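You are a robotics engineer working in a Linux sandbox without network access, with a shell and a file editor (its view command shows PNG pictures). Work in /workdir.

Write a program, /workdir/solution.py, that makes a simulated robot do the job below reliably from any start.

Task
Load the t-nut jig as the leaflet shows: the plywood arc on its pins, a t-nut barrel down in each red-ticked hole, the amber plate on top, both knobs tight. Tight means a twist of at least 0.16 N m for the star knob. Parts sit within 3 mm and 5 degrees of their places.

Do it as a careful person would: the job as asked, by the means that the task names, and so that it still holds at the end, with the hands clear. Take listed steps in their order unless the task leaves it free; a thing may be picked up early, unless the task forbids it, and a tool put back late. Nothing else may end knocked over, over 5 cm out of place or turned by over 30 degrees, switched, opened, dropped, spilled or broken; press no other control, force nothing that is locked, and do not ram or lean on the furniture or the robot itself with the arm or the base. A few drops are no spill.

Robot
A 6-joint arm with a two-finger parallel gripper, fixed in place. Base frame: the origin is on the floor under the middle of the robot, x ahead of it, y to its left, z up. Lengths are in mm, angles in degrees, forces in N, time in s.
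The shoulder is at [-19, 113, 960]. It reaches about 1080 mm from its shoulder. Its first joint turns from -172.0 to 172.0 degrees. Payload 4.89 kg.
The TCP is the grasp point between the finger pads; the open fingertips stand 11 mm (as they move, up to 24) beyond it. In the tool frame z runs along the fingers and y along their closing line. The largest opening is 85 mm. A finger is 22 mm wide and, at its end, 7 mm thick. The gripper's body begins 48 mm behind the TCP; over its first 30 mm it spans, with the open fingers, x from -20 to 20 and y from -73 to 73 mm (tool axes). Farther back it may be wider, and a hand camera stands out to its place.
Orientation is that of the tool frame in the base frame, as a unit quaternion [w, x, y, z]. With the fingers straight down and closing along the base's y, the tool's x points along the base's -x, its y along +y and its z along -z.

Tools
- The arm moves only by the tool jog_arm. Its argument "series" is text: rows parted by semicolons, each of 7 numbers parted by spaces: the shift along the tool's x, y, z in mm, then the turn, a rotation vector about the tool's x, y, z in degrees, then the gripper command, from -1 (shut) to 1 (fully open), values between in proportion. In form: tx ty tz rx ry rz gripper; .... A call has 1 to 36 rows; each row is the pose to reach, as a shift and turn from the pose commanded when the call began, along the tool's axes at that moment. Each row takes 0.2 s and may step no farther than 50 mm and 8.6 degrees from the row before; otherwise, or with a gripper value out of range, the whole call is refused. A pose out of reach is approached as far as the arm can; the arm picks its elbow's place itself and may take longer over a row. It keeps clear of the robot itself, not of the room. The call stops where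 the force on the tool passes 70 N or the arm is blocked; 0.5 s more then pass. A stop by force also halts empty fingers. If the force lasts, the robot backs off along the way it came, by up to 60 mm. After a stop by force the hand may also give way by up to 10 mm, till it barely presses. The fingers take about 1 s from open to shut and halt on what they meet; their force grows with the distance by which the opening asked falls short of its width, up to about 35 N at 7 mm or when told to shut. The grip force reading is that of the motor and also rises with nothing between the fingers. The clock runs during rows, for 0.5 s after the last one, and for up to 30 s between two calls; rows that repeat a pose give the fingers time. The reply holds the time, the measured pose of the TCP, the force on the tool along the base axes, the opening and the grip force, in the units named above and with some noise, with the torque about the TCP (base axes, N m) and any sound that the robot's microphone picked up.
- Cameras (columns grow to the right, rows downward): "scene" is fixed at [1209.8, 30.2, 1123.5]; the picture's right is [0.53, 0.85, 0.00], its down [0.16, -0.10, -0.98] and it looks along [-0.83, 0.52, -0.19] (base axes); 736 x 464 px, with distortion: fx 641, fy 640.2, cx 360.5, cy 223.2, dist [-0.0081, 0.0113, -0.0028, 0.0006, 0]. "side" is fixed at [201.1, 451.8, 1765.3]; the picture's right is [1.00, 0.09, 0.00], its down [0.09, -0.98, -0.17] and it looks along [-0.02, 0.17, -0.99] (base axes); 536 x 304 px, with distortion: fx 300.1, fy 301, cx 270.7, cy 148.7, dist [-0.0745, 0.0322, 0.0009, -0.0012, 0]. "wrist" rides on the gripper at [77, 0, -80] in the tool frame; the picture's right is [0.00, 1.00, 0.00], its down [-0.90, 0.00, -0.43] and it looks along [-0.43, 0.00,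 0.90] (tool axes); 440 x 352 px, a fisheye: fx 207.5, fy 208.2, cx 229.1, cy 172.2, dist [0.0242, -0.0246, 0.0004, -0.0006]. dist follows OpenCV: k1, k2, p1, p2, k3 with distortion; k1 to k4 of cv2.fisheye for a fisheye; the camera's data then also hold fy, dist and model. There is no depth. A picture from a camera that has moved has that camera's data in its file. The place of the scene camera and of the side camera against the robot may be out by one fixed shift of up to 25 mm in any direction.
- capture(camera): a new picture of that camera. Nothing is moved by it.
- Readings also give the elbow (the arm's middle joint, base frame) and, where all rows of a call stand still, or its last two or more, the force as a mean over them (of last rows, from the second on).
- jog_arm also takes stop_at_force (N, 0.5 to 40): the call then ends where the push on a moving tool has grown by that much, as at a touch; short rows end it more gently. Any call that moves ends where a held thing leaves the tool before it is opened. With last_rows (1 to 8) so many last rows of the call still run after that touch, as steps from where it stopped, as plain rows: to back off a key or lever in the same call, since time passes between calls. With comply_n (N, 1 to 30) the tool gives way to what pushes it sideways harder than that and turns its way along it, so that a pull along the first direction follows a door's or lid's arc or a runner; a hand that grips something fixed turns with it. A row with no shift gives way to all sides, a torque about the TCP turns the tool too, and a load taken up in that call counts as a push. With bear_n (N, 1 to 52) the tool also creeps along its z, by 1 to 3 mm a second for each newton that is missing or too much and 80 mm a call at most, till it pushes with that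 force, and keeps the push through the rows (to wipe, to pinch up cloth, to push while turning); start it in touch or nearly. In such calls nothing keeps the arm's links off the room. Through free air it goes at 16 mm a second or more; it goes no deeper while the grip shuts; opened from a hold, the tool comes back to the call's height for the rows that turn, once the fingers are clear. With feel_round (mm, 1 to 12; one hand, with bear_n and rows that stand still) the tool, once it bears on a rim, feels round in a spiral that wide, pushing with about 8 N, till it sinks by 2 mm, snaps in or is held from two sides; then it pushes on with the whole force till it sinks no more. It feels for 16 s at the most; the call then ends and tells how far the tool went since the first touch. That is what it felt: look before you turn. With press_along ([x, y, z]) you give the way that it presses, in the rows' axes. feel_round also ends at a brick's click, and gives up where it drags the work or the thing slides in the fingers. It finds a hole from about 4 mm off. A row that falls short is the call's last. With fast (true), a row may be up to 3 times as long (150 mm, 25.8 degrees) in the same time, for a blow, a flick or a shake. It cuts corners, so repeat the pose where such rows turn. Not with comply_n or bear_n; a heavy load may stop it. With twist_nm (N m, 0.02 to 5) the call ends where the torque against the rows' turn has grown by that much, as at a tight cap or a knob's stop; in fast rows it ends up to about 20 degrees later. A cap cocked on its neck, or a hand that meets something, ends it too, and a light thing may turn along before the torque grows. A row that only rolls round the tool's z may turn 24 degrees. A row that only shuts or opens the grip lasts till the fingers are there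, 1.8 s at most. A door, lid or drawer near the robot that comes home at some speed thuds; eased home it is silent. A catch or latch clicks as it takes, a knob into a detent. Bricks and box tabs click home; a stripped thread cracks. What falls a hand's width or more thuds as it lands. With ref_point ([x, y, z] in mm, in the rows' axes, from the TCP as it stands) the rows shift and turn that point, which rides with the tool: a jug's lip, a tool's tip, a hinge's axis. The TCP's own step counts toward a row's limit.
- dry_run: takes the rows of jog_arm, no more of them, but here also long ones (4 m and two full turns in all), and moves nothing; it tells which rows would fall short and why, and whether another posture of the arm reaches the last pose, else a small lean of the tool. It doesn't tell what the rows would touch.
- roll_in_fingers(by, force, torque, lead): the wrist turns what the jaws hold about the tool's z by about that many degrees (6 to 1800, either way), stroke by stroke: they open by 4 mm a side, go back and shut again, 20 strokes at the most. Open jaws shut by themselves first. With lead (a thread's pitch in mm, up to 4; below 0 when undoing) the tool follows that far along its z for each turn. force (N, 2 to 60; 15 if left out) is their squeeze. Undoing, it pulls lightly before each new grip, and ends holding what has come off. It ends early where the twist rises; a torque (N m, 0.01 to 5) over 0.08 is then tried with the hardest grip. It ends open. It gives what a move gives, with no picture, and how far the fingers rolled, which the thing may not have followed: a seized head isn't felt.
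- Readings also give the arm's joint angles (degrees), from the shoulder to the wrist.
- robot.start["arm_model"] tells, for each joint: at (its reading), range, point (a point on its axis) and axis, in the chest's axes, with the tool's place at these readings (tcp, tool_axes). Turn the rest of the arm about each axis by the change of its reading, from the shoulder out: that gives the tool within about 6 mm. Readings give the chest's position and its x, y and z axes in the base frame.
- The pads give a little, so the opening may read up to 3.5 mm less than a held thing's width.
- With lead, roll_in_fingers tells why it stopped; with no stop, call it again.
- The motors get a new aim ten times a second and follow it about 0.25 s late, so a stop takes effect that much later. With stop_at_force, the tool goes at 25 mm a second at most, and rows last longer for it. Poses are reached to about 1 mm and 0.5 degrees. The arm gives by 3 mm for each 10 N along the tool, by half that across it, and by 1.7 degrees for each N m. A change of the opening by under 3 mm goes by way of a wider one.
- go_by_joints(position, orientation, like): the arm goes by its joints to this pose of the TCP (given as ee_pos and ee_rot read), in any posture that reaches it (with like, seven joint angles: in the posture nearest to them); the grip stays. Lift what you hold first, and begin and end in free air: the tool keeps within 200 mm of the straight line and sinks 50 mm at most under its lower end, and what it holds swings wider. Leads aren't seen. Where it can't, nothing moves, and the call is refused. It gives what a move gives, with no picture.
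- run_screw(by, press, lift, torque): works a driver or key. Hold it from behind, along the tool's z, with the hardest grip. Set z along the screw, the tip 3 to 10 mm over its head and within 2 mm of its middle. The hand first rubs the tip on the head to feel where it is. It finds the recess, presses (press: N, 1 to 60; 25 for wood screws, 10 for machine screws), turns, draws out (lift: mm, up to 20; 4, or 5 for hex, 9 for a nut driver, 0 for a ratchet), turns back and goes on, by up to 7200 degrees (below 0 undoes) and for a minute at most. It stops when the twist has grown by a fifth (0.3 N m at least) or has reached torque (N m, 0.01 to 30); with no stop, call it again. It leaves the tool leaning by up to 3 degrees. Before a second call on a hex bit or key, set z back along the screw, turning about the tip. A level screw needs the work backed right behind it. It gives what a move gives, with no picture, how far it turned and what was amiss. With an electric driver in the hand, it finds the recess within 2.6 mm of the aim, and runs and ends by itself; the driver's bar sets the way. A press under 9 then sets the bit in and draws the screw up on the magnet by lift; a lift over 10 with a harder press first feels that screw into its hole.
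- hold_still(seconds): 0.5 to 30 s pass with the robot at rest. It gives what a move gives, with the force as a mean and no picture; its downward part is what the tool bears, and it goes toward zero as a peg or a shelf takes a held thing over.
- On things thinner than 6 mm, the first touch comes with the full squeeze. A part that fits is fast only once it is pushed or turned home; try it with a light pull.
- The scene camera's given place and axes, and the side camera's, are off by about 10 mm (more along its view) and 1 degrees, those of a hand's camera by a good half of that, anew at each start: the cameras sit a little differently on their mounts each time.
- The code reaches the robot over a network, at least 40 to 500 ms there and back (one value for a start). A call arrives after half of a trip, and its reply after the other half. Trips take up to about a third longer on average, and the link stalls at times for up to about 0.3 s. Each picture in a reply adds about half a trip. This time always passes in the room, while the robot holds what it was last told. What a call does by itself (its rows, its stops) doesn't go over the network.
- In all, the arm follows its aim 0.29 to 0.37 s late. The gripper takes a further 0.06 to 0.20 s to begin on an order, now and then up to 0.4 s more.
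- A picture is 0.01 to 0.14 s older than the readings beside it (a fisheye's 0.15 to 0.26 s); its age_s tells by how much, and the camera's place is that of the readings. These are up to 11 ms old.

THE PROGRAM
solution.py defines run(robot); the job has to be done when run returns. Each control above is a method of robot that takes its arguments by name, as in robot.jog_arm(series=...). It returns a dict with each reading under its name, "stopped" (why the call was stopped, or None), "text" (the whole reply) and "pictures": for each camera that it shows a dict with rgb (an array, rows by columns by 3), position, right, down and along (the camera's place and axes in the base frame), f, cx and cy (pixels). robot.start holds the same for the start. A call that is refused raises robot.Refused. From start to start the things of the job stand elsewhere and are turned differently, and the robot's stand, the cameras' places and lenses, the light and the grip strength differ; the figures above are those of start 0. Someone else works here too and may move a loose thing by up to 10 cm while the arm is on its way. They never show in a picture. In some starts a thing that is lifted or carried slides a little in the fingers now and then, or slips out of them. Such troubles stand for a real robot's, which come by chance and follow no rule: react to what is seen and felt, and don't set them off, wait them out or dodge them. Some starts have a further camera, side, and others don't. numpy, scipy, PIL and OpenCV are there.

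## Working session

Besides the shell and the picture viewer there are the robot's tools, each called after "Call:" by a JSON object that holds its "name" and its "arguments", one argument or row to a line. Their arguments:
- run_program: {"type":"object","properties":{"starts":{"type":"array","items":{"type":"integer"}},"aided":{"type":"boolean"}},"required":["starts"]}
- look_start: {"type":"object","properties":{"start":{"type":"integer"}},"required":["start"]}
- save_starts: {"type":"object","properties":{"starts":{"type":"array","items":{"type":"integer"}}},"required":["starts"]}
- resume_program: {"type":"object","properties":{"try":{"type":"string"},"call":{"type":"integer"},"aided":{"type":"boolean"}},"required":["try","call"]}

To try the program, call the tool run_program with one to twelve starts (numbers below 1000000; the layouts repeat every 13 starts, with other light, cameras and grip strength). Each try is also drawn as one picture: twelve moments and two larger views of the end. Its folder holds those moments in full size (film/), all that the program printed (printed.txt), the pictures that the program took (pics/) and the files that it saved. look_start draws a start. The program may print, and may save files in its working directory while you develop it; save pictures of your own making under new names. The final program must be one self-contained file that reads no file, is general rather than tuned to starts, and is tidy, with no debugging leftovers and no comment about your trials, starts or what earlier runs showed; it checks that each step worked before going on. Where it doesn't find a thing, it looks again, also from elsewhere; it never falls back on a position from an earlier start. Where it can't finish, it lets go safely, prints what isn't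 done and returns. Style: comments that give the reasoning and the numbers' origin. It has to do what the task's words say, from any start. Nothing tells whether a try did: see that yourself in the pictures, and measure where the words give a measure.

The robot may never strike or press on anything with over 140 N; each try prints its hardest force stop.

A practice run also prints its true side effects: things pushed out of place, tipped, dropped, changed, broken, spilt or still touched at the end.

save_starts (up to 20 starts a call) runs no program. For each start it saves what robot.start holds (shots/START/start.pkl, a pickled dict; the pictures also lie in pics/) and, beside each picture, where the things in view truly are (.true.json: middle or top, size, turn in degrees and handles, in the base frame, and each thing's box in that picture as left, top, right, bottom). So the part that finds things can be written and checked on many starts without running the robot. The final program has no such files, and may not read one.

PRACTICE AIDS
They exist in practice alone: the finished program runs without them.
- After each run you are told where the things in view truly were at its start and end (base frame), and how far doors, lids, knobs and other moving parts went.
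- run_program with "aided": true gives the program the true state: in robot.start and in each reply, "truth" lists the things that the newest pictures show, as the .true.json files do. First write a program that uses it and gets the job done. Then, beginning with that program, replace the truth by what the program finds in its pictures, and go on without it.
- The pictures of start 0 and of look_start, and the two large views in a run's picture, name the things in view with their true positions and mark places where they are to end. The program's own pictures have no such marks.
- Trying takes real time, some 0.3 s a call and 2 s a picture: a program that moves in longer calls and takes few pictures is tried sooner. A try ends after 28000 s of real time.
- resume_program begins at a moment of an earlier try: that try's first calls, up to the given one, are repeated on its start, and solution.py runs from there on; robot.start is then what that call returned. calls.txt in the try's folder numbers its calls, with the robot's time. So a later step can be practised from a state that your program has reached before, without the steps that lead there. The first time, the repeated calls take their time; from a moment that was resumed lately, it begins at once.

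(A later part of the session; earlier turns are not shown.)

```bash
cd /workdir && awk '/grasp Nut@\[516.77/{f=1} f{print; n++} n>75{exit}' runs/015_start27/trace.txt | cut -c1-220
```

```text
     > grasp Nut@[516.77 335.76 747.46]/180 s29.09 P([512.46 333.26 775.31] rv[-39.   145.55  10.45]) 20.00
      #303 jog_ t482 [512.8 332.6 805. ] yaw 210.02 lean -30.14 side 0.08 w 20.4 F [0.2 0.4 0.6] rows 6   
      > confirm Nut@[516.77 335.76 747.46]/180 s29.09
       #305 pic 83
       < strayed [P([517.24 335.52 755.11] rv[   9.46 -179.75    0.  ]) 0.50] of P([516.81 335.77 755.11] rv[   9.46 -179.75    0.  ]) rel P([-0.4  -0.29  0.  ] rv[0. 0. 0.]) TRUE [517.0, 335.0, 748.0] yaw 84.0 tilt 180 
      #306 jog_ t486 [513.  332.8 775.7] yaw 210.03 lean -30.03 side 0.11 w 20.4 F [0.2 0.4 1. ] rows 10 {'comply_n': 20, 'stop_at_force': 6}  
      > confirm Nut@[516.77 335.76 747.46]/180 s29.09
       #308 pic 84
       < strayed [P([515.08 334.77 755.11] rv[   9.46 -179.75    0.  ]) 2.00] of P([516.81 335.77 755.11] rv[   9.46 -179.75    0.  ]) rel P([ 1.83 -0.81  0.  ] rv[0. 0. 0.]) TRUE [517.0, 335.0, 748.0] yaw 84.0 tilt 180 
      #309 jog_ t489 [512.9 332.8 775.6] yaw 210.03 lean -30.03 side 0.11 w 8.8 F [ 0.3  0.2 -0.1] rows 2   
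     #310 jog_ t491 [512.8 332.7 805. ] yaw 210.03 lean -30.03 side 0.11 w 8.8 F [-0.5 -0.6 -0.8] rows 6 {'comply_n': 20}  
     > set_down 
      #311 jog_ t495 [538.7 369.6 792.7] yaw 164.92 lean 66.01 side -0.20 w 8.8 F [-0.5 -0.2 -0.1] rows 14   
      #312 jog_ t498 [539.3 368.5 765.2] yaw 165.09 lean 65.94 side -0.23 w 8.8 F [0.7 0.2 0.7] rows 10 {'comply_n': 20, 'stop_at_force': 6}  
      #313 jog_ t500 [539.3 368.5 760.2] yaw 164.92 lean 65.85 side -0.18 w 8.8 F [0.3 0.6 0.3] rows 6 {'comply_n': 20, 'stop_at_force': 3}  
      > release 18.00
       #314 jog_ t501 [538.8 368.8 760.2] yaw 165.09 lean 65.94 side -0.23 w 18.4 F [0.6 0.5 0. ] rows 2   
       #315 jog_ t503 [538.8 368.7 789.7] yaw 164.92 lean 65.85 side -0.18 w 18.4 F [-0.3  0.8 -0.4] rows 6 {'comply_n': 20}  
      < release Nut@[511.8  375.92 758.23]/84 s29.09  2s
     > find_again Nut@[511.8  375.92 758.23]/84 s29.09 739.81
      > measure Nut@[511.82 375.95 747.46]/0 s29.09
       #316 jog_ t507 [511.7 375.6 827. ] yaw 220.13 lean 0.03 side 0.25 w 85.4 F [-0.3 -0.1  0.7] rows 12   
       #318 pic 85
       #319 jog_ t511 [511.4 375.8 826.3] yaw 140.01 lean -0.03 side 0.25 w 85.4 F [0.2 0.2 0.5] rows 11   
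       #321 pic 86
       < locate True Nut@[502.71 379.47 746.88]/63 s16.22 yaw -3.2 TRUE [496.0, 378.0, 748.0] yaw 39.0 tilt 180 1s
       #322 jog_ t516 [499.1 379.3 804.2] yaw 60.26 lean 0.21 side -0.14 w 85.4 F [-0.1 -0.2 -0.8] rows 11   
       #324 pic 87
       #325 jog_ t523 [499.1 379.5 804.1] yaw 223.79 lean 0.13 side 0.30 w 85.4 F [ 0.   0.1 -0.2] rows 22   
       #326 jog_ t526 [499.2 379.7 804.1] yaw -39.77 lean -0.22 side -0.28 w 85.4 F [ 0.2  0.2 -0.9] rows 13   
       #328 pic 88
       #329 jog_ t530 [499.1 379.7 804. ] yaw 260.18 lean -0.35 side -0.30 w 85.4 F [0.2 0.8 0.3] rows 8   
       #331 pic 89
       < locate True Nut@[495.81 379.37 747.46]/180 s24.78 yaw -170.8 TRUE [496.0, 378.0, 748.0] yaw 39.0 tilt 180 3s
      < measure True  26s
     < find_again None  26s
     > grasp Nut@[495.81 379.37 747.46]/180 s24.78 P([491.49 376.86 775.31] rv[-39.   145.55  10.45]) 20.00
      #332 jog_ t536 [491.4 376.7 805.9] yaw 210.19 lean -30.08 side 0.29 w 20.6 F [-0.1  0.7  1.4] rows 8   
      > confirm Nut@[495.81 379.37 747.46]/180 s24.78
       #334 pic 90
       < strayed [P([496.85 379.38 755.11] rv[  14.4  -179.42    0.  ]) 1.00] of P([495.85 379.38 755.11] rv[  14.4  -179.42    0.  ]) rel P([-0.99 -0.16  0.  ] rv[0. 0. 0.]) TRUE [496.0, 378.0, 748.0] yaw 39.0 tilt 180 
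      #335 jog_ t540 [491.7 376.7 775.3] yaw 210.19 lean -30.19 side 0.15 w 20.6 F [-0.7  0.9  0.8] rows 11 {'comply_n': 20, 'stop_at_force': 6}  
      > confirm Nut@[495.81 379.37 747.46]/180 s24.78
       #337 pic 91
       < strayed [P([495.6  378.94 755.11] rv[  14.4  -179.42    0.  ]) 0.50] of P([495.85 379.38 755.11] rv[  14.4  -179.42    0.  ]) rel P([ 0.32 -0.39  0.  ] rv[0. 0. 0.]) TRUE [496.0, 378.0, 748.0] yaw 39.0 tilt 180 
      #338 jog_ t544 [491.7 376.7 775.4] yaw 210.19 lean -30.19 side 0.15 w 9.1 F [ 0.5  0.  -0.1] rows 2   
     #339 jog_ t546 [491.6 376.6 805.6] yaw 210.19 lean -30.19 side 0.15 w 9.1 F [-0.5 -0.8 -0.9] rows 7 {'comply_n': 20}  
     > set_down 
      #340 jog_ t549 [479.  451.6 791.8] yaw 224.99 lean 66.10 side 0.09 w 9.1 F [ 0.4 -0.2  0.9] rows 13   
      #341 jog_ t552 [479.5 452.1 768.2] yaw 225.03 lean 65.69 side 0.26 w 9.1 F [-1.  -0.9  4.4] rows 9 {'comply_n': 20, 'stop_at_force': 6} stopped in row 9: the force on the tool changed by as much as was asked; the c
      > release 18.00
       #342 jog_ t554 [479.5 452.2 766.3] yaw 225.01 lean 65.90 side 0.18 w 18.4 F [-0.7  0.5 -1.4] rows 2   
       #343 jog_ t556 [479.4 452.1 796.7] yaw 225.03 lean 65.81 side 0.14 w 18.4 F [-0.7  0.3 -0.1] rows 6 {'comply_n': 20}  
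      < release Nut@[459.48 432.1  766.17]/84 s24.78  2s
     > find_again Nut@[459.48 432.1  766.17]/84 s24.78 739.81
      > measure Nut@[459.47 432.13 747.46]/0 s24.78
       #344 jog_ t558 [459.4 432.4 825.6] yaw 219.62 lean 0.29 side -0.14 w 85.2 F [-0.4  0.7  0.6] rows 9   
       #346 pic 92
       #347 jog_ t563 [460.4 432.  825.7] yaw 139.76 lean 0.28 side -0.23 w 85.2 F [ 0.8  0.8 -0.3] rows 11   
       #349 pic 93
       < locate True Nut@[455.09 423.29 746.88]/63 s14.61 yaw 40.5 TRUE [449.0, 419.0, 748.0] yaw 48.0 tilt 180 2s
       #350 jog_ t571 [453.2 422.1 803.2] yaw -60.10 lean 0.17 side 0.30 w 85.2 F [ 0.5  0.3 -0.1] rows 22   
       #352 pic 94
       #353 jog_ t575 [452.7 421.4 803.3] yaw 19.81 lean -0.17 side 0.32 w 85.2 F [ 0.6 -0.4  0.3] rows 11   
       #355 pic 95
       #356 jog_ t582 [453.  421.5 803.6] yaw 214.91 lean 0.15 side 0.29 w 85.2 F [-0.5  0.4 -0.2] rows 22   
       #357 jog_ t586 [453.5 421.5 802.9] yaw 80.02 lean 0.15 side -0.18 w 85.2 F [-0.2  0.2 -0.4] rows 18   
       #359 pic 96
       < locate True Nut@[448.77 418.82 747.46]/180 s26.34 yaw -178.3 TRUE [449.0, 419.0, 748.0] yaw 48.0 tilt 180 3s
      < measure True  27s
     < find_again None  27s
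     > grasp Nut@[448.77 418.82 747.46]/180 s26.34 P([445.26 415.26 775.31] rv[-57.99 140.    15.54]) 20.00
      #360 jog_ t594 [446.  415.3 805.2] yaw 224.74 lean -29.57 side -0.01 w 19.8 F [ 0.1 -0.1  0.2] rows 20   
      > confirm Nut@[448.77 418.82 747.46]/180 s26.34
       #362 pic 97
       < strayed [P([449.06 419.25 755.11] rv[   2.72 -179.98    0.  ]) 0.50] of P([448.81 418.82 755.11] rv[   2.72 -179.98    0.  ]) rel P([-0.26  0.43  0.  ] rv[0. 0. 0.]) TRUE [449.0, 419.0, 748.0] yaw 48.0 tilt 180 
```

```bash
cd /workdir && grep -v "^ *#" runs/015_start37/trace.txt | grep -v "share\|confirm\|strayed\|> release\|> measure\|< measure\|find_again\|present\|over\|insert" | cut -c1-180 | awk '/left the tool/{f=1} f' | head -75
```

```text
  <! put the held thing left the tool
  > free 
  > take_stock 
    < locate True Arc@[458.73 433.85 754.77]/9 s1.00 yaw -77.5 TRUE [459.0, 434.0, 755.0] yaw -77.0 tilt 10 1s
    < locate True Arc@[458.71 433.88 754.83]/9 s1.00 yaw -77.5 TRUE [459.0, 434.0, 755.0] yaw -77.0 tilt 10 2s
    < locate True Plate@[681.25 260.78 745.19]/0 s0.77 yaw -41.5 TRUE [681.0, 260.0, 745.0] yaw -41.0 tilt 0 3s
   CAND knobs (932,191)1.00 (844,220)1.00 (463,541)0.89 (484,520)0.81 (556,429)0.71 (589,504)0.68 (564,483)0.66 (740,245)0.66 (512,505)0.63 (541,520)0.60 (609,526)0.57
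    < locate True Knob@[931.4  190.21 753.05]/0 s75.63 yaw 19.0 TRUE [932.0, 190.0, 753.0] yaw 168.0 tilt 0 4s
    < locate True Knob@[843.39 217.86 753.03]/0 s77.84 yaw 36.9 TRUE [844.0, 217.0, 753.0] yaw 127.0 tilt 0 3s
   CAND nuts (539,304)0.34 (823,415)0.34 (641,579)0.33 (424,600)0.31 (565,287)0.30 (684,244)0.55 (670,260)0.44 (592,340)0.41 (584,389)0.19 (514,444)0.16 (570,404)0.16 (551,424)0.16
    < locate True Nut@[541.43 302.82 747.54]/180 s21.10 yaw 178.8 TRUE [541.0, 304.0, 748.0] yaw -38.0 tilt 180 1s
    < locate True Nut@[540.56 304.31 747.54]/180 s21.50 yaw -176.9 TRUE [541.0, 304.0, 748.0] yaw -38.0 tilt 180 2s
    < locate True Nut@[821.72 413.29 747.58]/0 s55.77 yaw -0.3 TRUE [822.0, 413.0, 748.0] yaw 81.0 tilt 0 1s
    < locate True Nut@[640.61 577.53 747.11]/0 s51.07 yaw -0.8 TRUE [641.0, 577.0, 748.0] yaw 135.0 tilt 0 1s
    < locate True Nut@[424.86 599.33 747.67]/0 s51.46 yaw -0.3 TRUE [425.0, 599.0, 748.0] yaw 93.0 tilt 0 1s
    < locate True Nut@[563.98 287.21 746.96]/63 s28.21 yaw 148.5 TRUE [564.0, 288.0, 747.0] yaw 81.0 tilt 62 1s
    < locate True Nut@[564.53 288.12 746.96]/63 s22.95 yaw 144.3 TRUE [564.0, 288.0, 747.0] yaw 81.0 tilt 62 2s
    < locate True Nut@[676.6  238.06 752.06]/69 s22.93 yaw 47.6 TRUE [564.0, 288.0, 747.0] yaw 81.0 tilt 62 3s
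    < locate True Nut@[672.5  241.07 750.2 ]/63 s15.83 yaw 49.8 TRUE [564.0, 288.0, 747.0] yaw 81.0 tilt 62 5s
  < take_stock True  252s
  > put Arc P([679.32 397.01 757.89] rv[  0.     0.   -45.01])
   > fetch Arc
    > grasp Arc@[458.71 433.88 754.83]/9 s1.00 P([470.28 436.45 770.4 ] rv[-134.27  107.68   -9.17]) 75.00
   < release Arc@[680.96 398.52 765.26]/0 s1.00  3s
  < put Arc@[680.96 398.52 765.26]/0 s1.00  29s
 < load Arc@[680.97 398.66 765.39]/0 s1.00  977s
 > load_nuts Arc@[680.97 398.66 765.39]/0 s1.00
  > load Nut P([640.69 422.84 766.19] rv[  0.     0.   -45.01])
   > put Nut P([640.69 422.84 766.19] rv[  0.     0.   -45.01])
    > fetch Nut
     > grasp Nut@[424.86 599.33 747.67]/0 s51.46 P([424.82 599.33 774.03] rv[  90.   -155.88   -0.  ]) 34.00
    < release Nut@[640.66 422.99 773.77]/0 s51.46  2s
   < put Nut@[640.66 422.99 773.77]/0 s51.46  21s
  < load Nut@[640.71 422.81 773.84]/0 s51.46  23s
  > load Nut P([650.39 446.25 766.19] rv[  0.     0.   -45.01])
   > put Nut P([650.39 446.25 766.19] rv[  0.     0.   -45.01])
    > fetch Nut
     > grasp Nut@[640.61 577.53 747.11]/0 s51.07 P([640.57 577.53 773.47] rv[  68.88 -166.3    -0.  ]) 34.00
    < release Nut@[650.39 446.33 772.71]/0 s51.07  3s
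   < put Nut@[650.39 446.33 772.71]/0 s51.07  21s
  < load Nut@[650.41 446.22 773.84]/0 s51.07  23s
  > load Nut P([688.28 405.97 766.19] rv[  0.     0.   -45.01])
   > put Nut P([688.28 405.97 766.19] rv[  0.     0.   -45.01])
    > fetch Nut
     > grasp Nut@[821.72 413.29 747.58]/0 s55.77 P([821.68 413.29 773.93] rv[  46.59 -173.87   -0.  ]) 34.00
    < release Nut@[688.01 406.07 774.08]/0 s55.77  3s
   < put Nut@[688.01 406.07 774.08]/0 s55.77  25s
  < load Nut@[688.31 405.95 773.84]/0 s55.77  27s
  > load Nut P([706.2  423.89 766.19] rv[  0.     0.   -45.01])
   > put Nut P([706.2  423.89 766.19] rv[  0.     0.   -45.01])
    > fetch Nut
     > grasp Nut@[564.53 288.12 746.96]/63 s22.95 P([569.54 284.52 769.51] rv[171.33 -55.19   0.  ]) 26.00
     > set_down 
      < release Nut@[471.45 342.51 748.1 ]/0 s22.95  3s
       < locate True Nut@[471.09 343.2  747.51]/0 s50.14 yaw 0.2 TRUE [471.0, 343.0, 748.0] yaw -29.0 tilt 0 1s
     > grasp Nut@[471.09 343.2  747.51]/0 s50.14 P([471.05 343.2  773.87] rv[  46.59 -173.87   -0.  ]) 34.00
    < fetch None  45s
    < release Nut@[706.1  423.85 773.81]/0 s50.14  3s
   < put Nut@[706.1  423.85 773.81]/0 s50.14  58s
  < load Nut@[706.23 423.86 773.84]/0 s50.14  60s
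  > load Nut P([705.14 358.37 766.19] rv[  0.     0.   -45.01])
   > put Nut P([705.14 358.37 766.19] rv[  0.     0.   -45.01])
    > fetch Nut
     > grasp Nut@[672.5  241.07 750.2 ]/63 s15.83 P([668.49 236.33 774.66] rv[  75.76 -163.28   -0.  ]) 34.00
     <! grasp the t-nut is not where it was measured
    <! fetch the t-nut is not where it was measured
   <! put the t-nut is not where it was measured
   > free 
   > take_stock 
     < locate True Plate@[681.26 260.82 745.17]/0 s0.76 yaw -41.5 TRUE [681.0, 260.0, 745.0] yaw -41.0 tilt 0 3s
    CAND knobs (932,191)1.00 (844,220)1.00 (741,244)0.71 (556,431)0.70 (588,503)0.69 (565,484)0.65 (541,520)0.58 (608,525)0.56
     < locate True Knob@[931.28 190.08 753.08]/0 s73.62 yaw 19.0 TRUE [932.0, 190.0, 753.0] yaw 168.0 tilt 0 3s
     < locate True Knob@[843.42 217.67 752.93]/0 s78.07 yaw 37.4 TRUE [844.0, 217.0, 753.0] yaw 127.0 tilt 0 4s
    CAND nuts (511,441)0.35 (539,304)0.34 (685,245)0.54 (670,260)0.44 (591,339)0.41 (584,389)0.18 (497,425)0.16 (667,724)0.16 (743,435)0.15 (570,404)0.15 (653,691)0.14 (757,419)0.1
     < locate True Nut@[508.56 439.21 747.36]/0 s48.26 yaw -0.5 TRUE [509.0, 439.0, 748.0] yaw -3.0 tilt 0 1s
```

View /workdir/runs/015_start27/film.png

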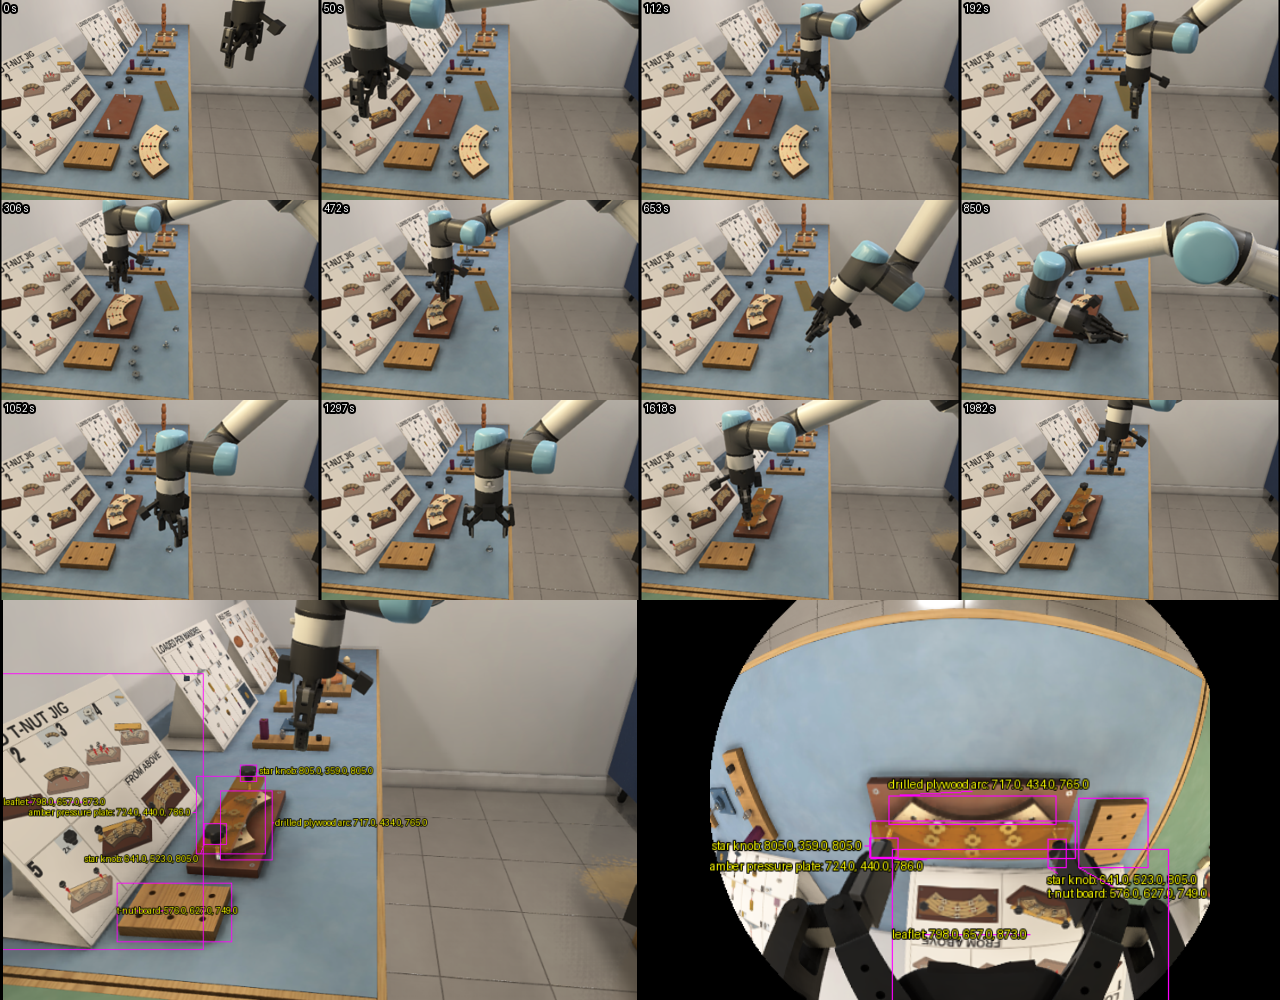

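```bash
cd /workdir && grep "lean 6[56]" runs/015_start27/trace.txt | grep "stop_at" | cut -c1-170; echo; grep "lean 6[56]" runs/015_start37/trace.txt | grep "stop_at" | cut -c1-170 | head -30; grep -h "release Nut.*/8[0-9]" -A14 runs/015_start37/trace.txt | grep "release Nut\|locate" | cut -c1-150 | head -50
```

```text
      #312 jog_ t498 [539.3 368.5 765.2] yaw 165.09 lean 65.94 side -0.23 w 8.8 F [0.7 0.2 0.7] rows 10 {'comply_n': 20, 'stop_at_force': 6}  
      #313 jog_ t500 [539.3 368.5 760.2] yaw 164.92 lean 65.85 side -0.18 w 8.8 F [0.3 0.6 0.3] rows 6 {'comply_n': 20, 'stop_at_force': 3}  
      #341 jog_ t552 [479.5 452.1 768.2] yaw 225.03 lean 65.69 side 0.26 w 9.1 F [-1.  -0.9  4.4] rows 9 {'comply_n': 20, 'stop_at_force': 6} stopped in row 9: the force 
      #369 jog_ t610 [479.7 451.8 765.3] yaw 224.52 lean 65.84 side -0.01 w 8.9 F [ 0.  -0.1 -1. ] rows 9 {'comply_n': 20, 'stop_at_force': 6}  
      #370 jog_ t611 [479.8 451.8 765.8] yaw 224.45 lean 65.66 side 0.02 w 8.9 F [-1.4  0.1  0.2] rows 6 {'comply_n': 20, 'stop_at_force': 3} stopped in row 3: the force 
      #398 jog_ t669 [478.9 451.4 765.3] yaw 224.71 lean 65.91 side -0.02 w 8.8 F [-0.2  0.2 -0.8] rows 9 {'comply_n': 20, 'stop_at_force': 6}  
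      #399 jog_ t670 [479.2 451.8 764.6] yaw 224.64 lean 65.73 side 0.01 w 8.8 F [-1.7  0.   2. ] rows 6 {'comply_n': 20, 'stop_at_force': 3} stopped in row 4: the force 
      #429 jog_ t735 [478.9 451.5 764.8] yaw 224.92 lean 66.11 side -0.08 w 8.8 F [0.  0.  0.3] rows 10 {'comply_n': 20, 'stop_at_force': 6}  
      #430 jog_ t737 [478.9 451.7 763.8] yaw 224.92 lean 66.11 side -0.08 w 8.8 F [-0.3 -1.   0.7] rows 6 {'comply_n': 20, 'stop_at_force': 3} stopped in row 4: the force
      #458 jog_ t793 [480.2 452.6 765.1] yaw 225.04 lean 66.11 side -0.18 w 8.7 F [-0.3 -0.1 -0.9] rows 9 {'comply_n': 20, 'stop_at_force': 6}  
      #459 jog_ t795 [480.3 452.7 764.2] yaw 224.93 lean 65.87 side -0.18 w 8.7 F [-0.1 -0.7  0.7] rows 6 {'comply_n': 20, 'stop_at_force': 3} stopped in row 4: the force
      #489 jog_ t853 [480.1 452.1 764.9] yaw 224.89 lean 66.36 side 0.13 w 8.7 F [ 0.2  0.4 -0.7] rows 9 {'comply_n': 20, 'stop_at_force': 6}  
      #490 jog_ t854 [480.1 452.1 764. ] yaw 225.08 lean 66.08 side 0.15 w 8.7 F [-0.5 -0.7 -0.2] rows 6 {'comply_n': 20, 'stop_at_force': 3} stopped in row 5: the force 
      #518 jog_ t914 [479.6 451.9 766.2] yaw 224.89 lean 66.17 side -0.23 w 8.8 F [0.9 0.6 0.5] rows 9 {'comply_n': 20, 'stop_at_force': 6}  
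      #519 jog_ t916 [479.5 451.7 762.8] yaw 224.82 lean 65.98 side -0.20 w 8.8 F [-0.2 -1.   2.5] rows 7 {'comply_n': 20, 'stop_at_force': 3} stopped in row 7: the force
      #617 jog_ t1087 [479.3 451.4 765.3] yaw 225.37 lean 66.08 side -0.10 w 8.5 F [ 0.5  0.2 -0.1] rows 9 {'comply_n': 20, 'stop_at_force': 6}  
      #618 jog_ t1089 [479.5 451.4 761.4] yaw 225.38 lean 65.84 side -0.19 w 8.5 F [-0.1  0.6  1.7] rows 6 {'comply_n': 20, 'stop_at_force': 3} stopped in row 6: the forc
      #648 jog_ t1148 [479.5 452.5 765. ] yaw 224.90 lean 66.01 side 0.16 w 8.7 F [0.4 0.  0.2] rows 9 {'comply_n': 20, 'stop_at_force': 6}  
      #649 jog_ t1150 [479.8 452.4 760.8] yaw 224.94 lean 65.71 side 0.20 w 8.7 F [-1.2  0.2  1.1] rows 6 {'comply_n': 20, 'stop_at_force': 3} stopped in row 6: the force
      #679 jog_ t1209 [479.3 451.4 764.8] yaw 224.91 lean 65.77 side 0.06 w 8.8 F [0.7 0.7 0.2] rows 9 {'comply_n': 20, 'stop_at_force': 6}  
      #680 jog_ t1211 [479.3 452.5 760. ] yaw 225.05 lean 65.79 side 0.03 w 8.8 F [-0.1  0.  -0.4] rows 6 {'comply_n': 20, 'stop_at_force': 3} stopped in row 6: the force
      #710 jog_ t1269 [479.6 451.7 766.2] yaw 225.15 lean 66.08 side 0.32 w 8.7 F [ 0.   0.1 -0.5] rows 9 {'comply_n': 20, 'stop_at_force': 6}  
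      #711 jog_ t1272 [479.7 451.8 760. ] yaw 225.11 lean 66.02 side 0.29 w 8.7 F [-1.5 -1.6  4.2] rows 7 {'comply_n': 20, 'stop_at_force': 3} stopped in row 7: the force
      #739 jog_ t1323 [479.5 451.5 764.8] yaw 224.83 lean 65.83 side 0.18 w 8.2 F [-0.1 -0.2  0.2] rows 9 {'comply_n': 20, 'stop_at_force': 6}  
      #740 jog_ t1325 [479.7 451.5 759.9] yaw 224.83 lean 65.83 side 0.18 w 8.2 F [0.3 0.  0.3] rows 6 {'comply_n': 20, 'stop_at_force': 3}  

      #630 jog_ t1419 [537.7 299.  765.9] yaw 164.76 lean 66.07 side 0.24 w 8.8 F [-0.2  0.1  1.2] rows 9 {'comply_n': 20, 'stop_at_force': 6}  
      #631 jog_ t1421 [537.4 299.3 764.5] yaw 164.73 lean 65.79 side 0.12 w 8.8 F [ 0.9 -0.5  0.8] rows 7 {'comply_n': 20, 'stop_at_force': 3} stopped in row 5: the force
      #660 jog_ t1482 [519.9 316.6 765.4] yaw 164.77 lean 66.11 side -0.18 w 8.8 F [-0.3  0.6  0.5] rows 9 {'comply_n': 20, 'stop_at_force': 6}  
      #661 jog_ t1484 [520.2 316.7 764.4] yaw 164.76 lean 66.01 side -0.17 w 8.8 F [-1.7 -0.3  2.4] rows 6 {'comply_n': 20, 'stop_at_force': 3} stopped in row 4: the forc
      #689 jog_ t1542 [504.6 333.3 765.7] yaw 165.34 lean 65.94 side -0.20 w 8.8 F [ 0.7  0.7 -0.2] rows 9 {'comply_n': 20, 'stop_at_force': 6}  
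      #690 jog_ t1544 [504.8 333.1 764. ] yaw 165.34 lean 65.53 side -0.15 w 8.8 F [ 0.6  0.  -0.5] rows 6 {'comply_n': 20, 'stop_at_force': 3} stopped in row 4: the forc
      #719 jog_ t1609 [443.8 416.  766.1] yaw 224.63 lean 65.96 side 0.11 w 8.6 F [-0.4 -0.4  0.8] rows 9 {'comply_n': 20, 'stop_at_force': 6}  
      #720 jog_ t1610 [443.8 415.9 766.2] yaw 224.74 lean 65.85 side 0.13 w 8.6 F [-0.7 -0.8  1.4] rows 7 {'comply_n': 20, 'stop_at_force': 3} stopped in row 1: the force
      #749 jog_ t1671 [443.6 416.2 766.4] yaw 225.30 lean 66.01 side -0.19 w 8.8 F [-0.3 -0.6 -0.6] rows 9 {'comply_n': 20, 'stop_at_force': 6}  
      #750 jog_ t1672 [443.5 416.2 764.7] yaw 225.21 lean 65.92 side -0.13 w 8.8 F [ 0.2 -0.6  2.9] rows 7 {'comply_n': 20, 'stop_at_force': 3} stopped in row 4: the forc
      #779 jog_ t1733 [444.4 416.4 766. ] yaw 224.97 lean 65.81 side -0.03 w 8.4 F [ 0.4 -0.6 -0.7] rows 10 {'comply_n': 20, 'stop_at_force': 6}  
      #780 jog_ t1734 [444.2 416.4 764. ] yaw 224.99 lean 65.72 side -0.07 w 8.4 F [-0.1  0.4  1. ] rows 7 {'comply_n': 20, 'stop_at_force': 3} stopped in row 5: the forc
      #809 jog_ t1795 [443.4 416.7 764.9] yaw 225.05 lean 65.76 side -0.16 w 8.6 F [0.7 0.3 0.2] rows 10 {'comply_n': 20, 'stop_at_force': 6}  
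      #810 jog_ t1797 [443.5 416.7 763.6] yaw 225.05 lean 65.76 side -0.16 w 8.6 F [-0.3  0.5 -0.5] rows 6 {'comply_n': 20, 'stop_at_force': 3} stopped in row 5: the forc
      #839 jog_ t1858 [443.9 415.4 766.1] yaw 224.90 lean 65.93 side -0.32 w 8.8 F [ 0.9  0.2 -0.3] rows 9 {'comply_n': 20, 'stop_at_force': 6}  
      #840 jog_ t1860 [443.8 416.  763. ] yaw 224.86 lean 65.66 side -0.33 w 8.8 F [ 0.3 -0.4 -0.7] rows 7 {'comply_n': 20, 'stop_at_force': 3} stopped in row 6: the forc
      #937 jog_ t2056 [444.1 416.  766.1] yaw 225.01 lean 65.90 side 0.18 w 8.6 F [ 0.  -0.2  0. ] rows 9 {'comply_n': 20, 'stop_at_force': 6}  
      #938 jog_ t2057 [444.1 416.7 763.1] yaw 225.03 lean 65.81 side 0.14 w 8.6 F [ 0.2 -0.7  0.4] rows 7 {'comply_n': 20, 'stop_at_force': 3} stopped in row 5: the force
      #967 jog_ t2119 [444.4 416.2 765.8] yaw 224.90 lean 66.01 side 0.16 w 8.9 F [ 0.4 -0.9  0.6] rows 10 {'comply_n': 20, 'stop_at_force': 6}  
      #968 jog_ t2121 [444.4 416.1 762.7] yaw 225.00 lean 65.75 side 0.12 w 8.9 F [-0.6  0.1 -0.1] rows 7 {'comply_n': 20, 'stop_at_force': 3} stopped in row 6: the force
      #997 jog_ t2184 [443.8 416.  765.9] yaw 225.05 lean 66.14 side 0.00 w 8.7 F [ 0.5 -0.2 -0.9] rows 9 {'comply_n': 20, 'stop_at_force': 6}  
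      #998 jog_ t2186 [443.9 415.1 762.3] yaw 225.12 lean 65.97 side -0.00 w 8.7 F [-0.8 -0.5  0.9] rows 7 {'comply_n': 20, 'stop_at_force': 3} stopped in row 6: the forc
      #1027 jog_ t2247 [443.7 415.2 765.1] yaw 224.59 lean 66.02 side -0.04 w 8.7 F [0.1 0.9 0.1] rows 9 {'comply_n': 20, 'stop_at_force': 6}  
      #1028 jog_ t2249 [443.7 416.2 761.8] yaw 224.69 lean 65.76 side -0.08 w 8.7 F [-0.4 -0.8 -0.1] rows 6 {'comply_n': 20, 'stop_at_force': 3} stopped in row 6: the for
      #1057 jog_ t2310 [444.1 416.5 765.9] yaw 225.05 lean 65.76 side -0.16 w 8.9 F [ 0.5  0.  -0.4] rows 9 {'comply_n': 20, 'stop_at_force': 6}  
      #1058 jog_ t2312 [443.9 416.5 761.2] yaw 225.03 lean 65.61 side -0.22 w 8.9 F [ 0.3 -1.5 -0.1] rows 7 {'comply_n': 20, 'stop_at_force': 3} stopped in row 7: the for
      #1087 jog_ t2372 [443.5 416.  765.6] yaw 224.88 lean 66.02 side -0.29 w 8.9 F [-0.6  0.7  0.5] rows 9 {'comply_n': 20, 'stop_at_force': 6}  
      #1088 jog_ t2374 [444.2 416.2 761.4] yaw 224.81 lean 65.84 side -0.26 w 8.9 F [ 0.1 -0.2 -0.9] rows 6 {'comply_n': 20, 'stop_at_force': 3} stopped in row 6: the for
      #1117 jog_ t2435 [444.7 416.7 765.8] yaw 225.18 lean 65.82 side 0.11 w 8.8 F [0.5 0.3 0.1] rows 10 {'comply_n': 20, 'stop_at_force': 6}  
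      #1118 jog_ t2437 [443.9 416.5 760.2] yaw 225.11 lean 65.64 side 0.14 w 8.8 F [ 0.6 -0.6  0.6] rows 7 {'comply_n': 20, 'stop_at_force': 3}  
      < release Nut@[509.93 306.82 762.78]/84 s27.56  3s
       < locate True Nut@[500.47 310.67 747.54]/180 s19.36 yaw -179.0 TRUE [501.0, 309.0, 748.0] yaw -88.0 tilt 180 1s
      < release Nut@[493.02 324.11 761.9 ]/83 s23.70  2s
       < locate True Nut@[483.73 325.7  746.96]/63 s22.04 yaw 0.1 TRUE [483.0, 327.0, 748.0] yaw -129.0 tilt 180 1s
      < release Nut@[476.76 340.45 761.98]/84 s24.32  3s
       < locate False Nut@[466.17 340.49 746.96]/63 s12.50 yaw -26.6 TRUE [460.0, 343.0, 748.0] yaw 178.0 tilt 180 2s
      < release Nut@[423.89 396.19 764.16]/84 s22.37  2s
       < locate True Nut@[417.33 389.15 746.96]/63 s17.12 yaw 58.2 TRUE [413.0, 383.0, 748.0] yaw 174.0 tilt 180 1s
      < release Nut@[423.73 396.33 763.45]/84 s23.42  2s
       < locate True Nut@[417.2  388.94 747.54]/180 s21.44 yaw -176.9 TRUE [417.0, 388.0, 748.0] yaw -178.0 tilt 180 1s
      < release Nut@[424.16 396.4  761.52]/84 s24.69  2s
       < locate True Nut@[417.34 393.09 746.96]/63 s16.11 yaw 64.0 TRUE [415.0, 386.0, 748.0] yaw -177.0 tilt 180 1s
      < release Nut@[423.69 396.88 761.31]/84 s25.54  2s
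       < locate True Nut@[417.23 389.51 747.54]/180 s25.58 yaw -172.4 TRUE [417.0, 388.0, 748.0] yaw -173.0 tilt 180 1s
      < release Nut@[424.08 396.38 760.75]/84 s26.86  2s
       < locate True Nut@[416.3  386.88 747.54]/179 s26.58 yaw -157.7 TRUE [416.0, 388.0, 748.0] yaw -150.0 tilt 180 1s
      < release Nut@[424.27 396.9  760.95]/84 s26.03  2s
       < locate True Nut@[416.08 389.66 747.54]/179 s22.18 yaw -171.3 TRUE [416.0, 388.0, 748.0] yaw -162.0 tilt 180 1s
      < release Nut@[424.22 395.94 760.71]/84 s25.40  4s
       < locate True Nut@[414.27 390.71 746.96]/63 s17.67 yaw 76.1 TRUE [413.0, 384.0, 748.0] yaw -127.0 tilt 180 1s
      < release Nut@[424.49 395.63 760.57]/84 s26.54  3s
       < locate True Nut@[415.18 392.49 746.96]/63 s18.42 yaw 74.0 TRUE [416.0, 385.0, 748.0] yaw -117.0 tilt 180 2s
      < release Nut@[423.99 396.72 759.61]/84 s24.90  2s
       < locate True Nut@[417.3  392.98 746.96]/63 s16.71 yaw 61.6 TRUE [414.0, 386.0, 748.0] yaw -95.0 tilt 180 1s
      < release Nut@[424.03 396.62 759.02]/84 s25.55  2s
       < locate True Nut@[416.43 388.4  747.54]/180 s24.01 yaw -168.2 TRUE [416.0, 387.0, 748.0] yaw -81.0 tilt 180 1s
      < release Nut@[424.32 396.49 759.6 ]/84 s24.25  2s
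       < locate True Nut@[415.7  387.97 746.96]/63 s17.67 yaw 138.1 TRUE [416.0, 386.0, 748.0] yaw -125.0 tilt 180 1s
      < release Nut@[423.64 396.21 758.21]/84 s23.98  2s
       < locate True Nut@[416.41 389.44 746.96]/63 s16.23 yaw 117.3 TRUE [415.0, 387.0, 748.0] yaw -145.0 tilt 180 1s
      < release Nut@[424.16 396.2  758.66]/84 s26.50  3s
       < locate True Nut@[416.35 388.6  747.54]/180 s24.01 yaw -169.6 TRUE [416.0, 387.0, 748.0] yaw -175.0 tilt 180 1s
      < release Nut@[424.53 396.58 756.99]/84 s27.74  2s
       < locate True Nut@[416.95 388.67 746.96]/63 s18.48 yaw 120.4 TRUE [416.0, 387.0, 748.0] yaw -118.0 tilt 180 1s
      < release Nut@[423.64 396.58 758.  ]/84 s26.73  3s
       < locate True Nut@[413.61 396.32 746.96]/62 s18.98 yaw 80.2 TRUE [413.0, 388.0, 748.0] yaw -165.0 tilt 180 1s
      < release Nut@[423.95 397.05 757.55]/84 s24.89  2s
       < locate True Nut@[417.47 389.94 746.96]/63 s18.22 yaw 79.4 TRUE [414.0, 387.0, 748.0] yaw -170.0 tilt 180 1s
      < release Nut@[423.72 396.51 758.92]/83 s23.99  3s
       < locate True Nut@[430.37 402.06 746.96]/63 s33.43 yaw 39.2 TRUE [431.0, 402.0, 747.0] yaw 101.0 tilt 62 1s
```

```bash
cd /workdir && cat dev/base.py dev/show.py && cat > /tmp/q.py <<'E'
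import pickle,sys
def load(p):
    f=open(p,'rb')
    while True:
        try: yield pickle.load(f)
        except EOFError: return
for run in sys.argv[1:]:
    last={}
    for i,e in enumerate(load('runs/%s/log.pkls'%run)):
        for t in e['truth'] or []:
            if any(k in t['name'] for k in ('board','leaflet','amber','base','jig')):
                v=(tuple(t['centre']),t['yaw'],t.get('tilt'))
                if last.get(t['name'])!=v: print(i,e['call'],t['name'],v,t.get('size')); last[t['name']]=v
E
python3 /tmp/q.py 015_start27 015_start37 | cut -c1-150
```

```text
import pickle,sys,glob,os,time
sys.path.insert(0,'/workdir/dev'); from mont import mont
src=''.join(open(f).read() for f in sorted(glob.glob('/workdir/parts/*.py'))); exec(compile(src,'parts','exec'))
np.set_printoptions(suppress=True,linewidth=170,precision=2)
def load(d):
    out=[]
    with open(d+'/log.pkls','rb') as f:
        while True:
            try: out.append(pickle.load(f))
            except EOFError: return out
def view_of(e,mount=None):
    if mount is None: mount=e['state'].get('mount',np.zeros(6))
    v=View(e['pic'],mount); w,x,y,z=e['rot']; v.tool=Pose(e['pos'],Rotation.from_quat([x,y,z,w]).as_matrix())
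    for box in hand_boxes(min(e['w'],85)): v.hide(v.tool(corners(box)),2)
    return v
def srgb(c): return np.clip(np.exp(c)-8,0,255).astype(np.uint8)[...,::-1].copy()
class Fake:
    def __init__(s,n): s.start=pickle.load(open(f'/workdir/shots/{n}/start.pkl','rb'))
# show.py out run pic-indices... : montage of logged pictures
import sys,pickle,numpy as np,cv2
sys.path.insert(0,'/workdir/dev'); from mont import mont
L=[]
with open(sys.argv[2]+'/log.pkls','rb') as f:
    while True:
        try: L.append(pickle.load(f))
        except EOFError: break
ims=[]
for k in sys.argv[3:]:
    e=L[int(k)]; im=e['pic']['rgb'][...,2::-1].copy(); cv2.putText(im,'%s %s'%(k,e['tag'][-30:]),(4,14),0,0.45,(0,255,255),1); ims.append(im)
mont(ims,sys.argv[1],min(len(ims),4) if len(ims)!=6 else 3,1.0 if len(ims)>3 else 1.4)
0 4 amber pressure plate ((737.0, 196.0, 745.0), -30.0, 0) [266.0, 58.0, 10.0]
0 4 t-nut board ((568.0, 617.0, 749.0), -45.0, 0) [96.0, 136.0, 18.0]
1 7 leaflet ((798.0, 657.0, 873.0), -48.0, 0) [420.0, 193.0, 265.0]
5 19 left peg board ((999.0, 108.0, 760.0), -45.0, 0) [60.0, 200.0, 40.0]
15 54 leaflet ((1292.0, 189.0, 873.0), -45.0, 0) [420.0, 193.0, 265.0]
16 57 right peg board ((1211.0, -104.0, 760.0), -45.0, 0) [60.0, 200.0, 40.0]
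17 60 leaflet ((798.0, 657.0, 873.0), -48.0, 0) [420.0, 193.0, 265.0]
26 88 leaflet ((1292.0, 189.0, 873.0), -45.0, 0) [420.0, 193.0, 265.0]
29 97 leaflet ((798.0, 657.0, 873.0), -48.0, 0) [420.0, 193.0, 265.0]
92 346 t-nut board ((569.0, 619.0, 749.0), -45.0, 0) [96.0, 136.0, 18.0]
99 375 t-nut board ((570.0, 620.0, 749.0), -45.0, 0) [96.0, 136.0, 18.0]
106 404 t-nut board ((571.0, 621.0, 749.0), -44.0, 0) [96.0, 136.0, 18.0]
113 435 t-nut board ((572.0, 622.0, 749.0), -44.0, 0) [96.0, 136.0, 18.0]
120 464 t-nut board ((573.0, 623.0, 749.0), -44.0, 0) [96.0, 136.0, 18.0]
127 495 t-nut board ((574.0, 624.0, 749.0), -44.0, 0) [96.0, 136.0, 18.0]
134 524 t-nut board ((575.0, 626.0, 749.0), -44.0, 0) [96.0, 136.0, 18.0]
145 564 leaflet ((1292.0, 189.0, 873.0), -45.0, 0) [420.0, 193.0, 265.0]
151 582 leaflet ((798.0, 657.0, 873.0), -48.0, 0) [420.0, 193.0, 265.0]
152 585 leaflet ((1292.0, 189.0, 873.0), -45.0, 0) [420.0, 193.0, 265.0]
155 594 leaflet ((798.0, 657.0, 873.0), -48.0, 0) [420.0, 193.0, 265.0]
169 654 t-nut board ((576.0, 627.0, 749.0), -43.0, 0) [96.0, 136.0, 18.0]
209 819 amber pressure plate ((724.0, 441.0, 824.0), -45.0, 0) [266.0, 58.0, 10.0]
210 826 amber pressure plate ((724.0, 440.0, 786.0), -45.0, 0) [266.0, 58.0, 10.0]
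214 838 leaflet ((1292.0, 189.0, 873.0), -45.0, 0) [420.0, 193.0, 265.0]
220 867 leaflet ((798.0, 657.0, 873.0), -48.0, 0) [420.0, 193.0, 265.0]
0 4 amber pressure plate ((681.0, 260.0, 745.0), -41.0, 0) [266.0, 58.0, 10.0]
0 4 t-nut board ((532.0, 582.0, 749.0), -45.0, 0) [96.0, 136.0, 18.0]
1 7 leaflet ((852.0, 570.0, 873.0), -45.0, 0) [420.0, 193.0, 265.0]
3 13 left peg board ((964.0, 73.0, 760.0), -45.0, 0) [60.0, 200.0, 40.0]
15 54 leaflet ((1256.0, 153.0, 873.0), -45.0, 0) [420.0, 193.0, 265.0]
16 57 right peg board ((1176.0, -139.0, 760.0), -45.0, 0) [60.0, 200.0, 40.0]
21 72 leaflet ((852.0, 570.0, 873.0), -45.0, 0) [420.0, 193.0, 265.0]
82 277 leaflet ((1256.0, 153.0, 873.0), -45.0, 0) [420.0, 193.0, 265.0]
84 283 leaflet ((852.0, 570.0, 873.0), -45.0, 0) [420.0, 193.0, 265.0]
95 316 leaflet ((1256.0, 153.0, 873.0), -45.0, 0) [420.0, 193.0, 265.0]
97 322 leaflet ((852.0, 570.0, 873.0), -45.0, 0) [420.0, 193.0, 265.0]
158 553 leaflet ((1256.0, 153.0, 873.0), -45.0, 0) [420.0, 193.0, 265.0]
160 559 leaflet ((852.0, 570.0, 873.0), -45.0, 0) [420.0, 193.0, 265.0]
164 571 leaflet ((1256.0, 153.0, 873.0), -45.0, 0) [420.0, 193.0, 265.0]
166 577 leaflet ((852.0, 570.0, 873.0), -45.0, 0) [420.0, 193.0, 265.0]
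181 636 amber pressure plate ((682.0, 260.0, 745.0), -41.0, 0) [266.0, 58.0, 10.0]
195 695 amber pressure plate ((683.0, 260.0, 745.0), -42.0, 0) [266.0, 58.0, 10.0]
202 725 t-nut board ((533.0, 583.0, 749.0), -45.0, 0) [96.0, 136.0, 18.0]
209 755 t-nut board ((534.0, 584.0, 749.0), -45.0, 0) [96.0, 136.0, 18.0]
216 785 t-nut board ((535.0, 585.0, 749.0), -45.0, 0) [96.0, 136.0, 18.0]
223 815 t-nut board ((536.0, 586.0, 749.0), -44.0, 0) [96.0, 136.0, 18.0]
230 845 t-nut board ((537.0, 587.0, 749.0), -44.0, 0) [96.0, 136.0, 18.0]
241 884 leaflet ((1256.0, 153.0, 873.0), -45.0, 0) [420.0, 193.0, 265.0]
243 890 leaflet ((852.0, 570.0, 873.0), -45.0, 0) [420.0, 193.0, 265.0]
247 902 leaflet ((1256.0, 153.0, 873.0), -45.0, 0) [420.0, 193.0, 265.0]
249 908 leaflet ((852.0, 570.0, 873.0), -45.0, 0) [420.0, 193.0, 265.0]
265 973 t-nut board ((538.0, 588.0, 749.0), -44.0, 0) [96.0, 136.0, 18.0]
272 1003 t-nut board ((538.0, 589.0, 749.0), -44.0, 0) [96.0, 136.0, 18.0]
279 1033 t-nut board ((539.0, 589.0, 749.0), -44.0, 0) [96.0, 136.0, 18.0]
286 1063 t-nut board ((539.0, 590.0, 749.0), -44.0, 0) [96.0, 136.0, 18.0]
293 1093 t-nut board ((540.0, 591.0, 749.0), -44.0, 0) [96.0, 136.0, 18.0]
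318 1192 leaflet ((1256.0, 153.0, 873.0), -45.0, 0) [420.0, 193.0, 265.0]
320 1198 leaflet ((852.0, 570.0, 873.0), -45.0, 0) [420.0, 193.0, 265.0]
324 1210 leaflet ((1256.0, 153.0, 873.0), -45.0, 0) [420.0, 193.0, 265.0]
326 1216 leaflet ((852.0, 570.0, 873.0), -45.0, 0) [420.0, 193.0, 265.0]
356 1340 t-nut board ((541.0, 592.0, 749.0), -44.0, 0) [96.0, 136.0, 18.0]
375 1418 amber pressure plate ((688.0, 406.0, 825.0), 135.0, 0) [266.0, 58.0, 10.0]
376 1425 amber pressure plate ((688.0, 406.0, 786.0), 135.0, 0) [266.0, 58.0, 10.0]
385 1462 leaflet ((1256.0, 153.0, 873.0), -45.0, 0) [420.0, 193.0, 265.0]
387 1470 leaflet ((852.0, 570.0, 873.0), -45.0, 0) [420.0, 193.0, 265.0]
```

```bash
cd /workdir && ls runs | tr '\n' ' '; grep -l "tilt 180" runs/*/trace.txt; for r in $(grep -l "tilt 180" runs/*/trace.txt | grep -v 015); do echo $r; grep "lean [5-7][0-9]" $r | cut -c1-170 | head -8;  grep "tilt 180\|tilt 6" $r | cut -c1-170 | head; done
```

```text
002_start1 004_start0 005_start0 006_start0 007_start0 008_start0 009_start0 010_start0 011_start0 011_start1 012_start14 012_start15 012_start16 012_start17 012_start18 012_start19 012_start20 012_start21 012_start22 012_start23 012_start24 012_start25 013_start0 013_start1 013_start2 013_start7 014_start26 014_start27 014_start28 014_start29 014_start30 014_start31 014_start32 014_start33 014_start34 014_start35 014_start36 014_start37 015_start27 015_start28 015_start29 015_start33 015_start34 015_start35 015_start37 015_start38 runs/013_start1/trace.txt
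runs/014_start27/trace.txt
runs/015_start27/trace.txt
runs/015_start37/trace.txt
runs/013_start1/trace.txt
    #421 jog_ t806 [480.1 425.2 799.6] yaw 240.08 lean 62.94 side -0.07 w 21.3 F [0.2 0.1 0.4] rows 9   
    #422 jog_ t807 [481.1 424.6 792.1] yaw 239.98 lean 62.84 side -0.09 w 21.3 F [-0.1 -0.3  1. ] rows 1   
    #423 jog_ t810 [481.6 425.6 766.8] yaw 240.11 lean 62.86 side -0.12 w 21.3 F [ 0.1 -0.8  0.4] rows 9 {'comply_n': 20, 'stop_at_force': 6}  
    #424 jog_ t812 [480.5 425.7 763.8] yaw 239.93 lean 62.79 side -0.12 w 21.3 F [ 0.9 -0.4  0.8] rows 6 {'comply_n': 20, 'stop_at_force': 3} stopped in row 6: the force 
     #425 jog_ t814 [480.5 425.7 763.8] yaw 240.06 lean 62.81 side -0.03 w 32.5 F [-0.7 -0.3  0.2] rows 2   
     #426 jog_ t816 [480.6 425.7 793.6] yaw 240.06 lean 62.81 side -0.03 w 32.5 F [-0.4  0.5  0.3] rows 6 {'comply_n': 20}  
    #427 jog_ t817 [479.9 425.4 821.3] yaw 240.06 lean 62.81 side -0.03 w 32.5 F [-0.5 -0.6  0.8] rows 2   
    #547 jog_ t1046 [588.9 316.5 798.5] yaw 210.39 lean 62.45 side -0.28 w 21.5 F [ 0.2 -0.5 -0.3] rows 22   
    < locate True Nut@[470.11 421.41 746.48]/63 s34 yaw 46.4 TRUE [471.0, 422.0, 747.0] yaw -76.0 tilt 63 1s
    < locate True Nut@[470.22 421.04 746.44]/63 s28 yaw 44.1 TRUE [471.0, 422.0, 747.0] yaw -76.0 tilt 63 1s
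    < locate True Nut@[517.13 334.9  747.09]/180 s24 yaw 180.0 TRUE [517.0, 335.0, 748.0] yaw 84.0 tilt 180 1s
    < locate True Nut@[516.54 334.24 747.09]/180 s26 yaw 180.0 TRUE [517.0, 335.0, 748.0] yaw 84.0 tilt 180 1s
    < locate True Nut@[462.58 411.45 746.48]/63 s37 yaw 37.9 TRUE [463.0, 412.0, 747.0] yaw -82.0 tilt 63 1s
    < locate True Nut@[462.67 411.2  746.44]/63 s30 yaw 36.8 TRUE [463.0, 412.0, 747.0] yaw -82.0 tilt 63 2s
    < locate True Nut@[516.93 334.98 747.09]/180 s29 yaw 180.0 TRUE [517.0, 335.0, 748.0] yaw 84.0 tilt 180 1s
    < locate True Nut@[517.07 334.15 747.09]/180 s28 yaw 180.0 TRUE [517.0, 335.0, 748.0] yaw 84.0 tilt 180 2s
     < strayed [P([468.36 415.71 742.93] rv[ 20.19 -60.73  32.94]) 0.50] of P([468.11 415.27 742.93] rv[ 20.19 -60.73  32.94]) rel P([ 0.21  0.2  -0.41] rv[0. 0. 0.]) TRU
     < strayed [P([468.98 415.77 742.93] rv[ 20.19 -60.73  32.94]) 1.00] of P([468.11 415.27 742.93] rv[ 20.19 -60.73  32.94]) rel P([ 0.45 -0.12 -0.88] rv[0. 0. 0.]) TRU
runs/014_start27/trace.txt
    < locate True Nut@[515.97 335.15 747.68]/179 s24 yaw -174.1 TRUE [517.0, 335.0, 748.0] yaw 84.0 tilt 180 4s
    < locate True Nut@[516.49 334.96 747.68]/180 s25 yaw -176.0 TRUE [517.0, 335.0, 748.0] yaw 84.0 tilt 180 9s
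    < locate True Nut@[470.03 422.66 747.1 ]/63 s33 yaw 46.2 TRUE [471.0, 422.0, 747.0] yaw -76.0 tilt 63 2s
    < locate True Nut@[470.17 422.01 747.1 ]/63 s25 yaw 42.9 TRUE [471.0, 422.0, 747.0] yaw -76.0 tilt 63 7s
```

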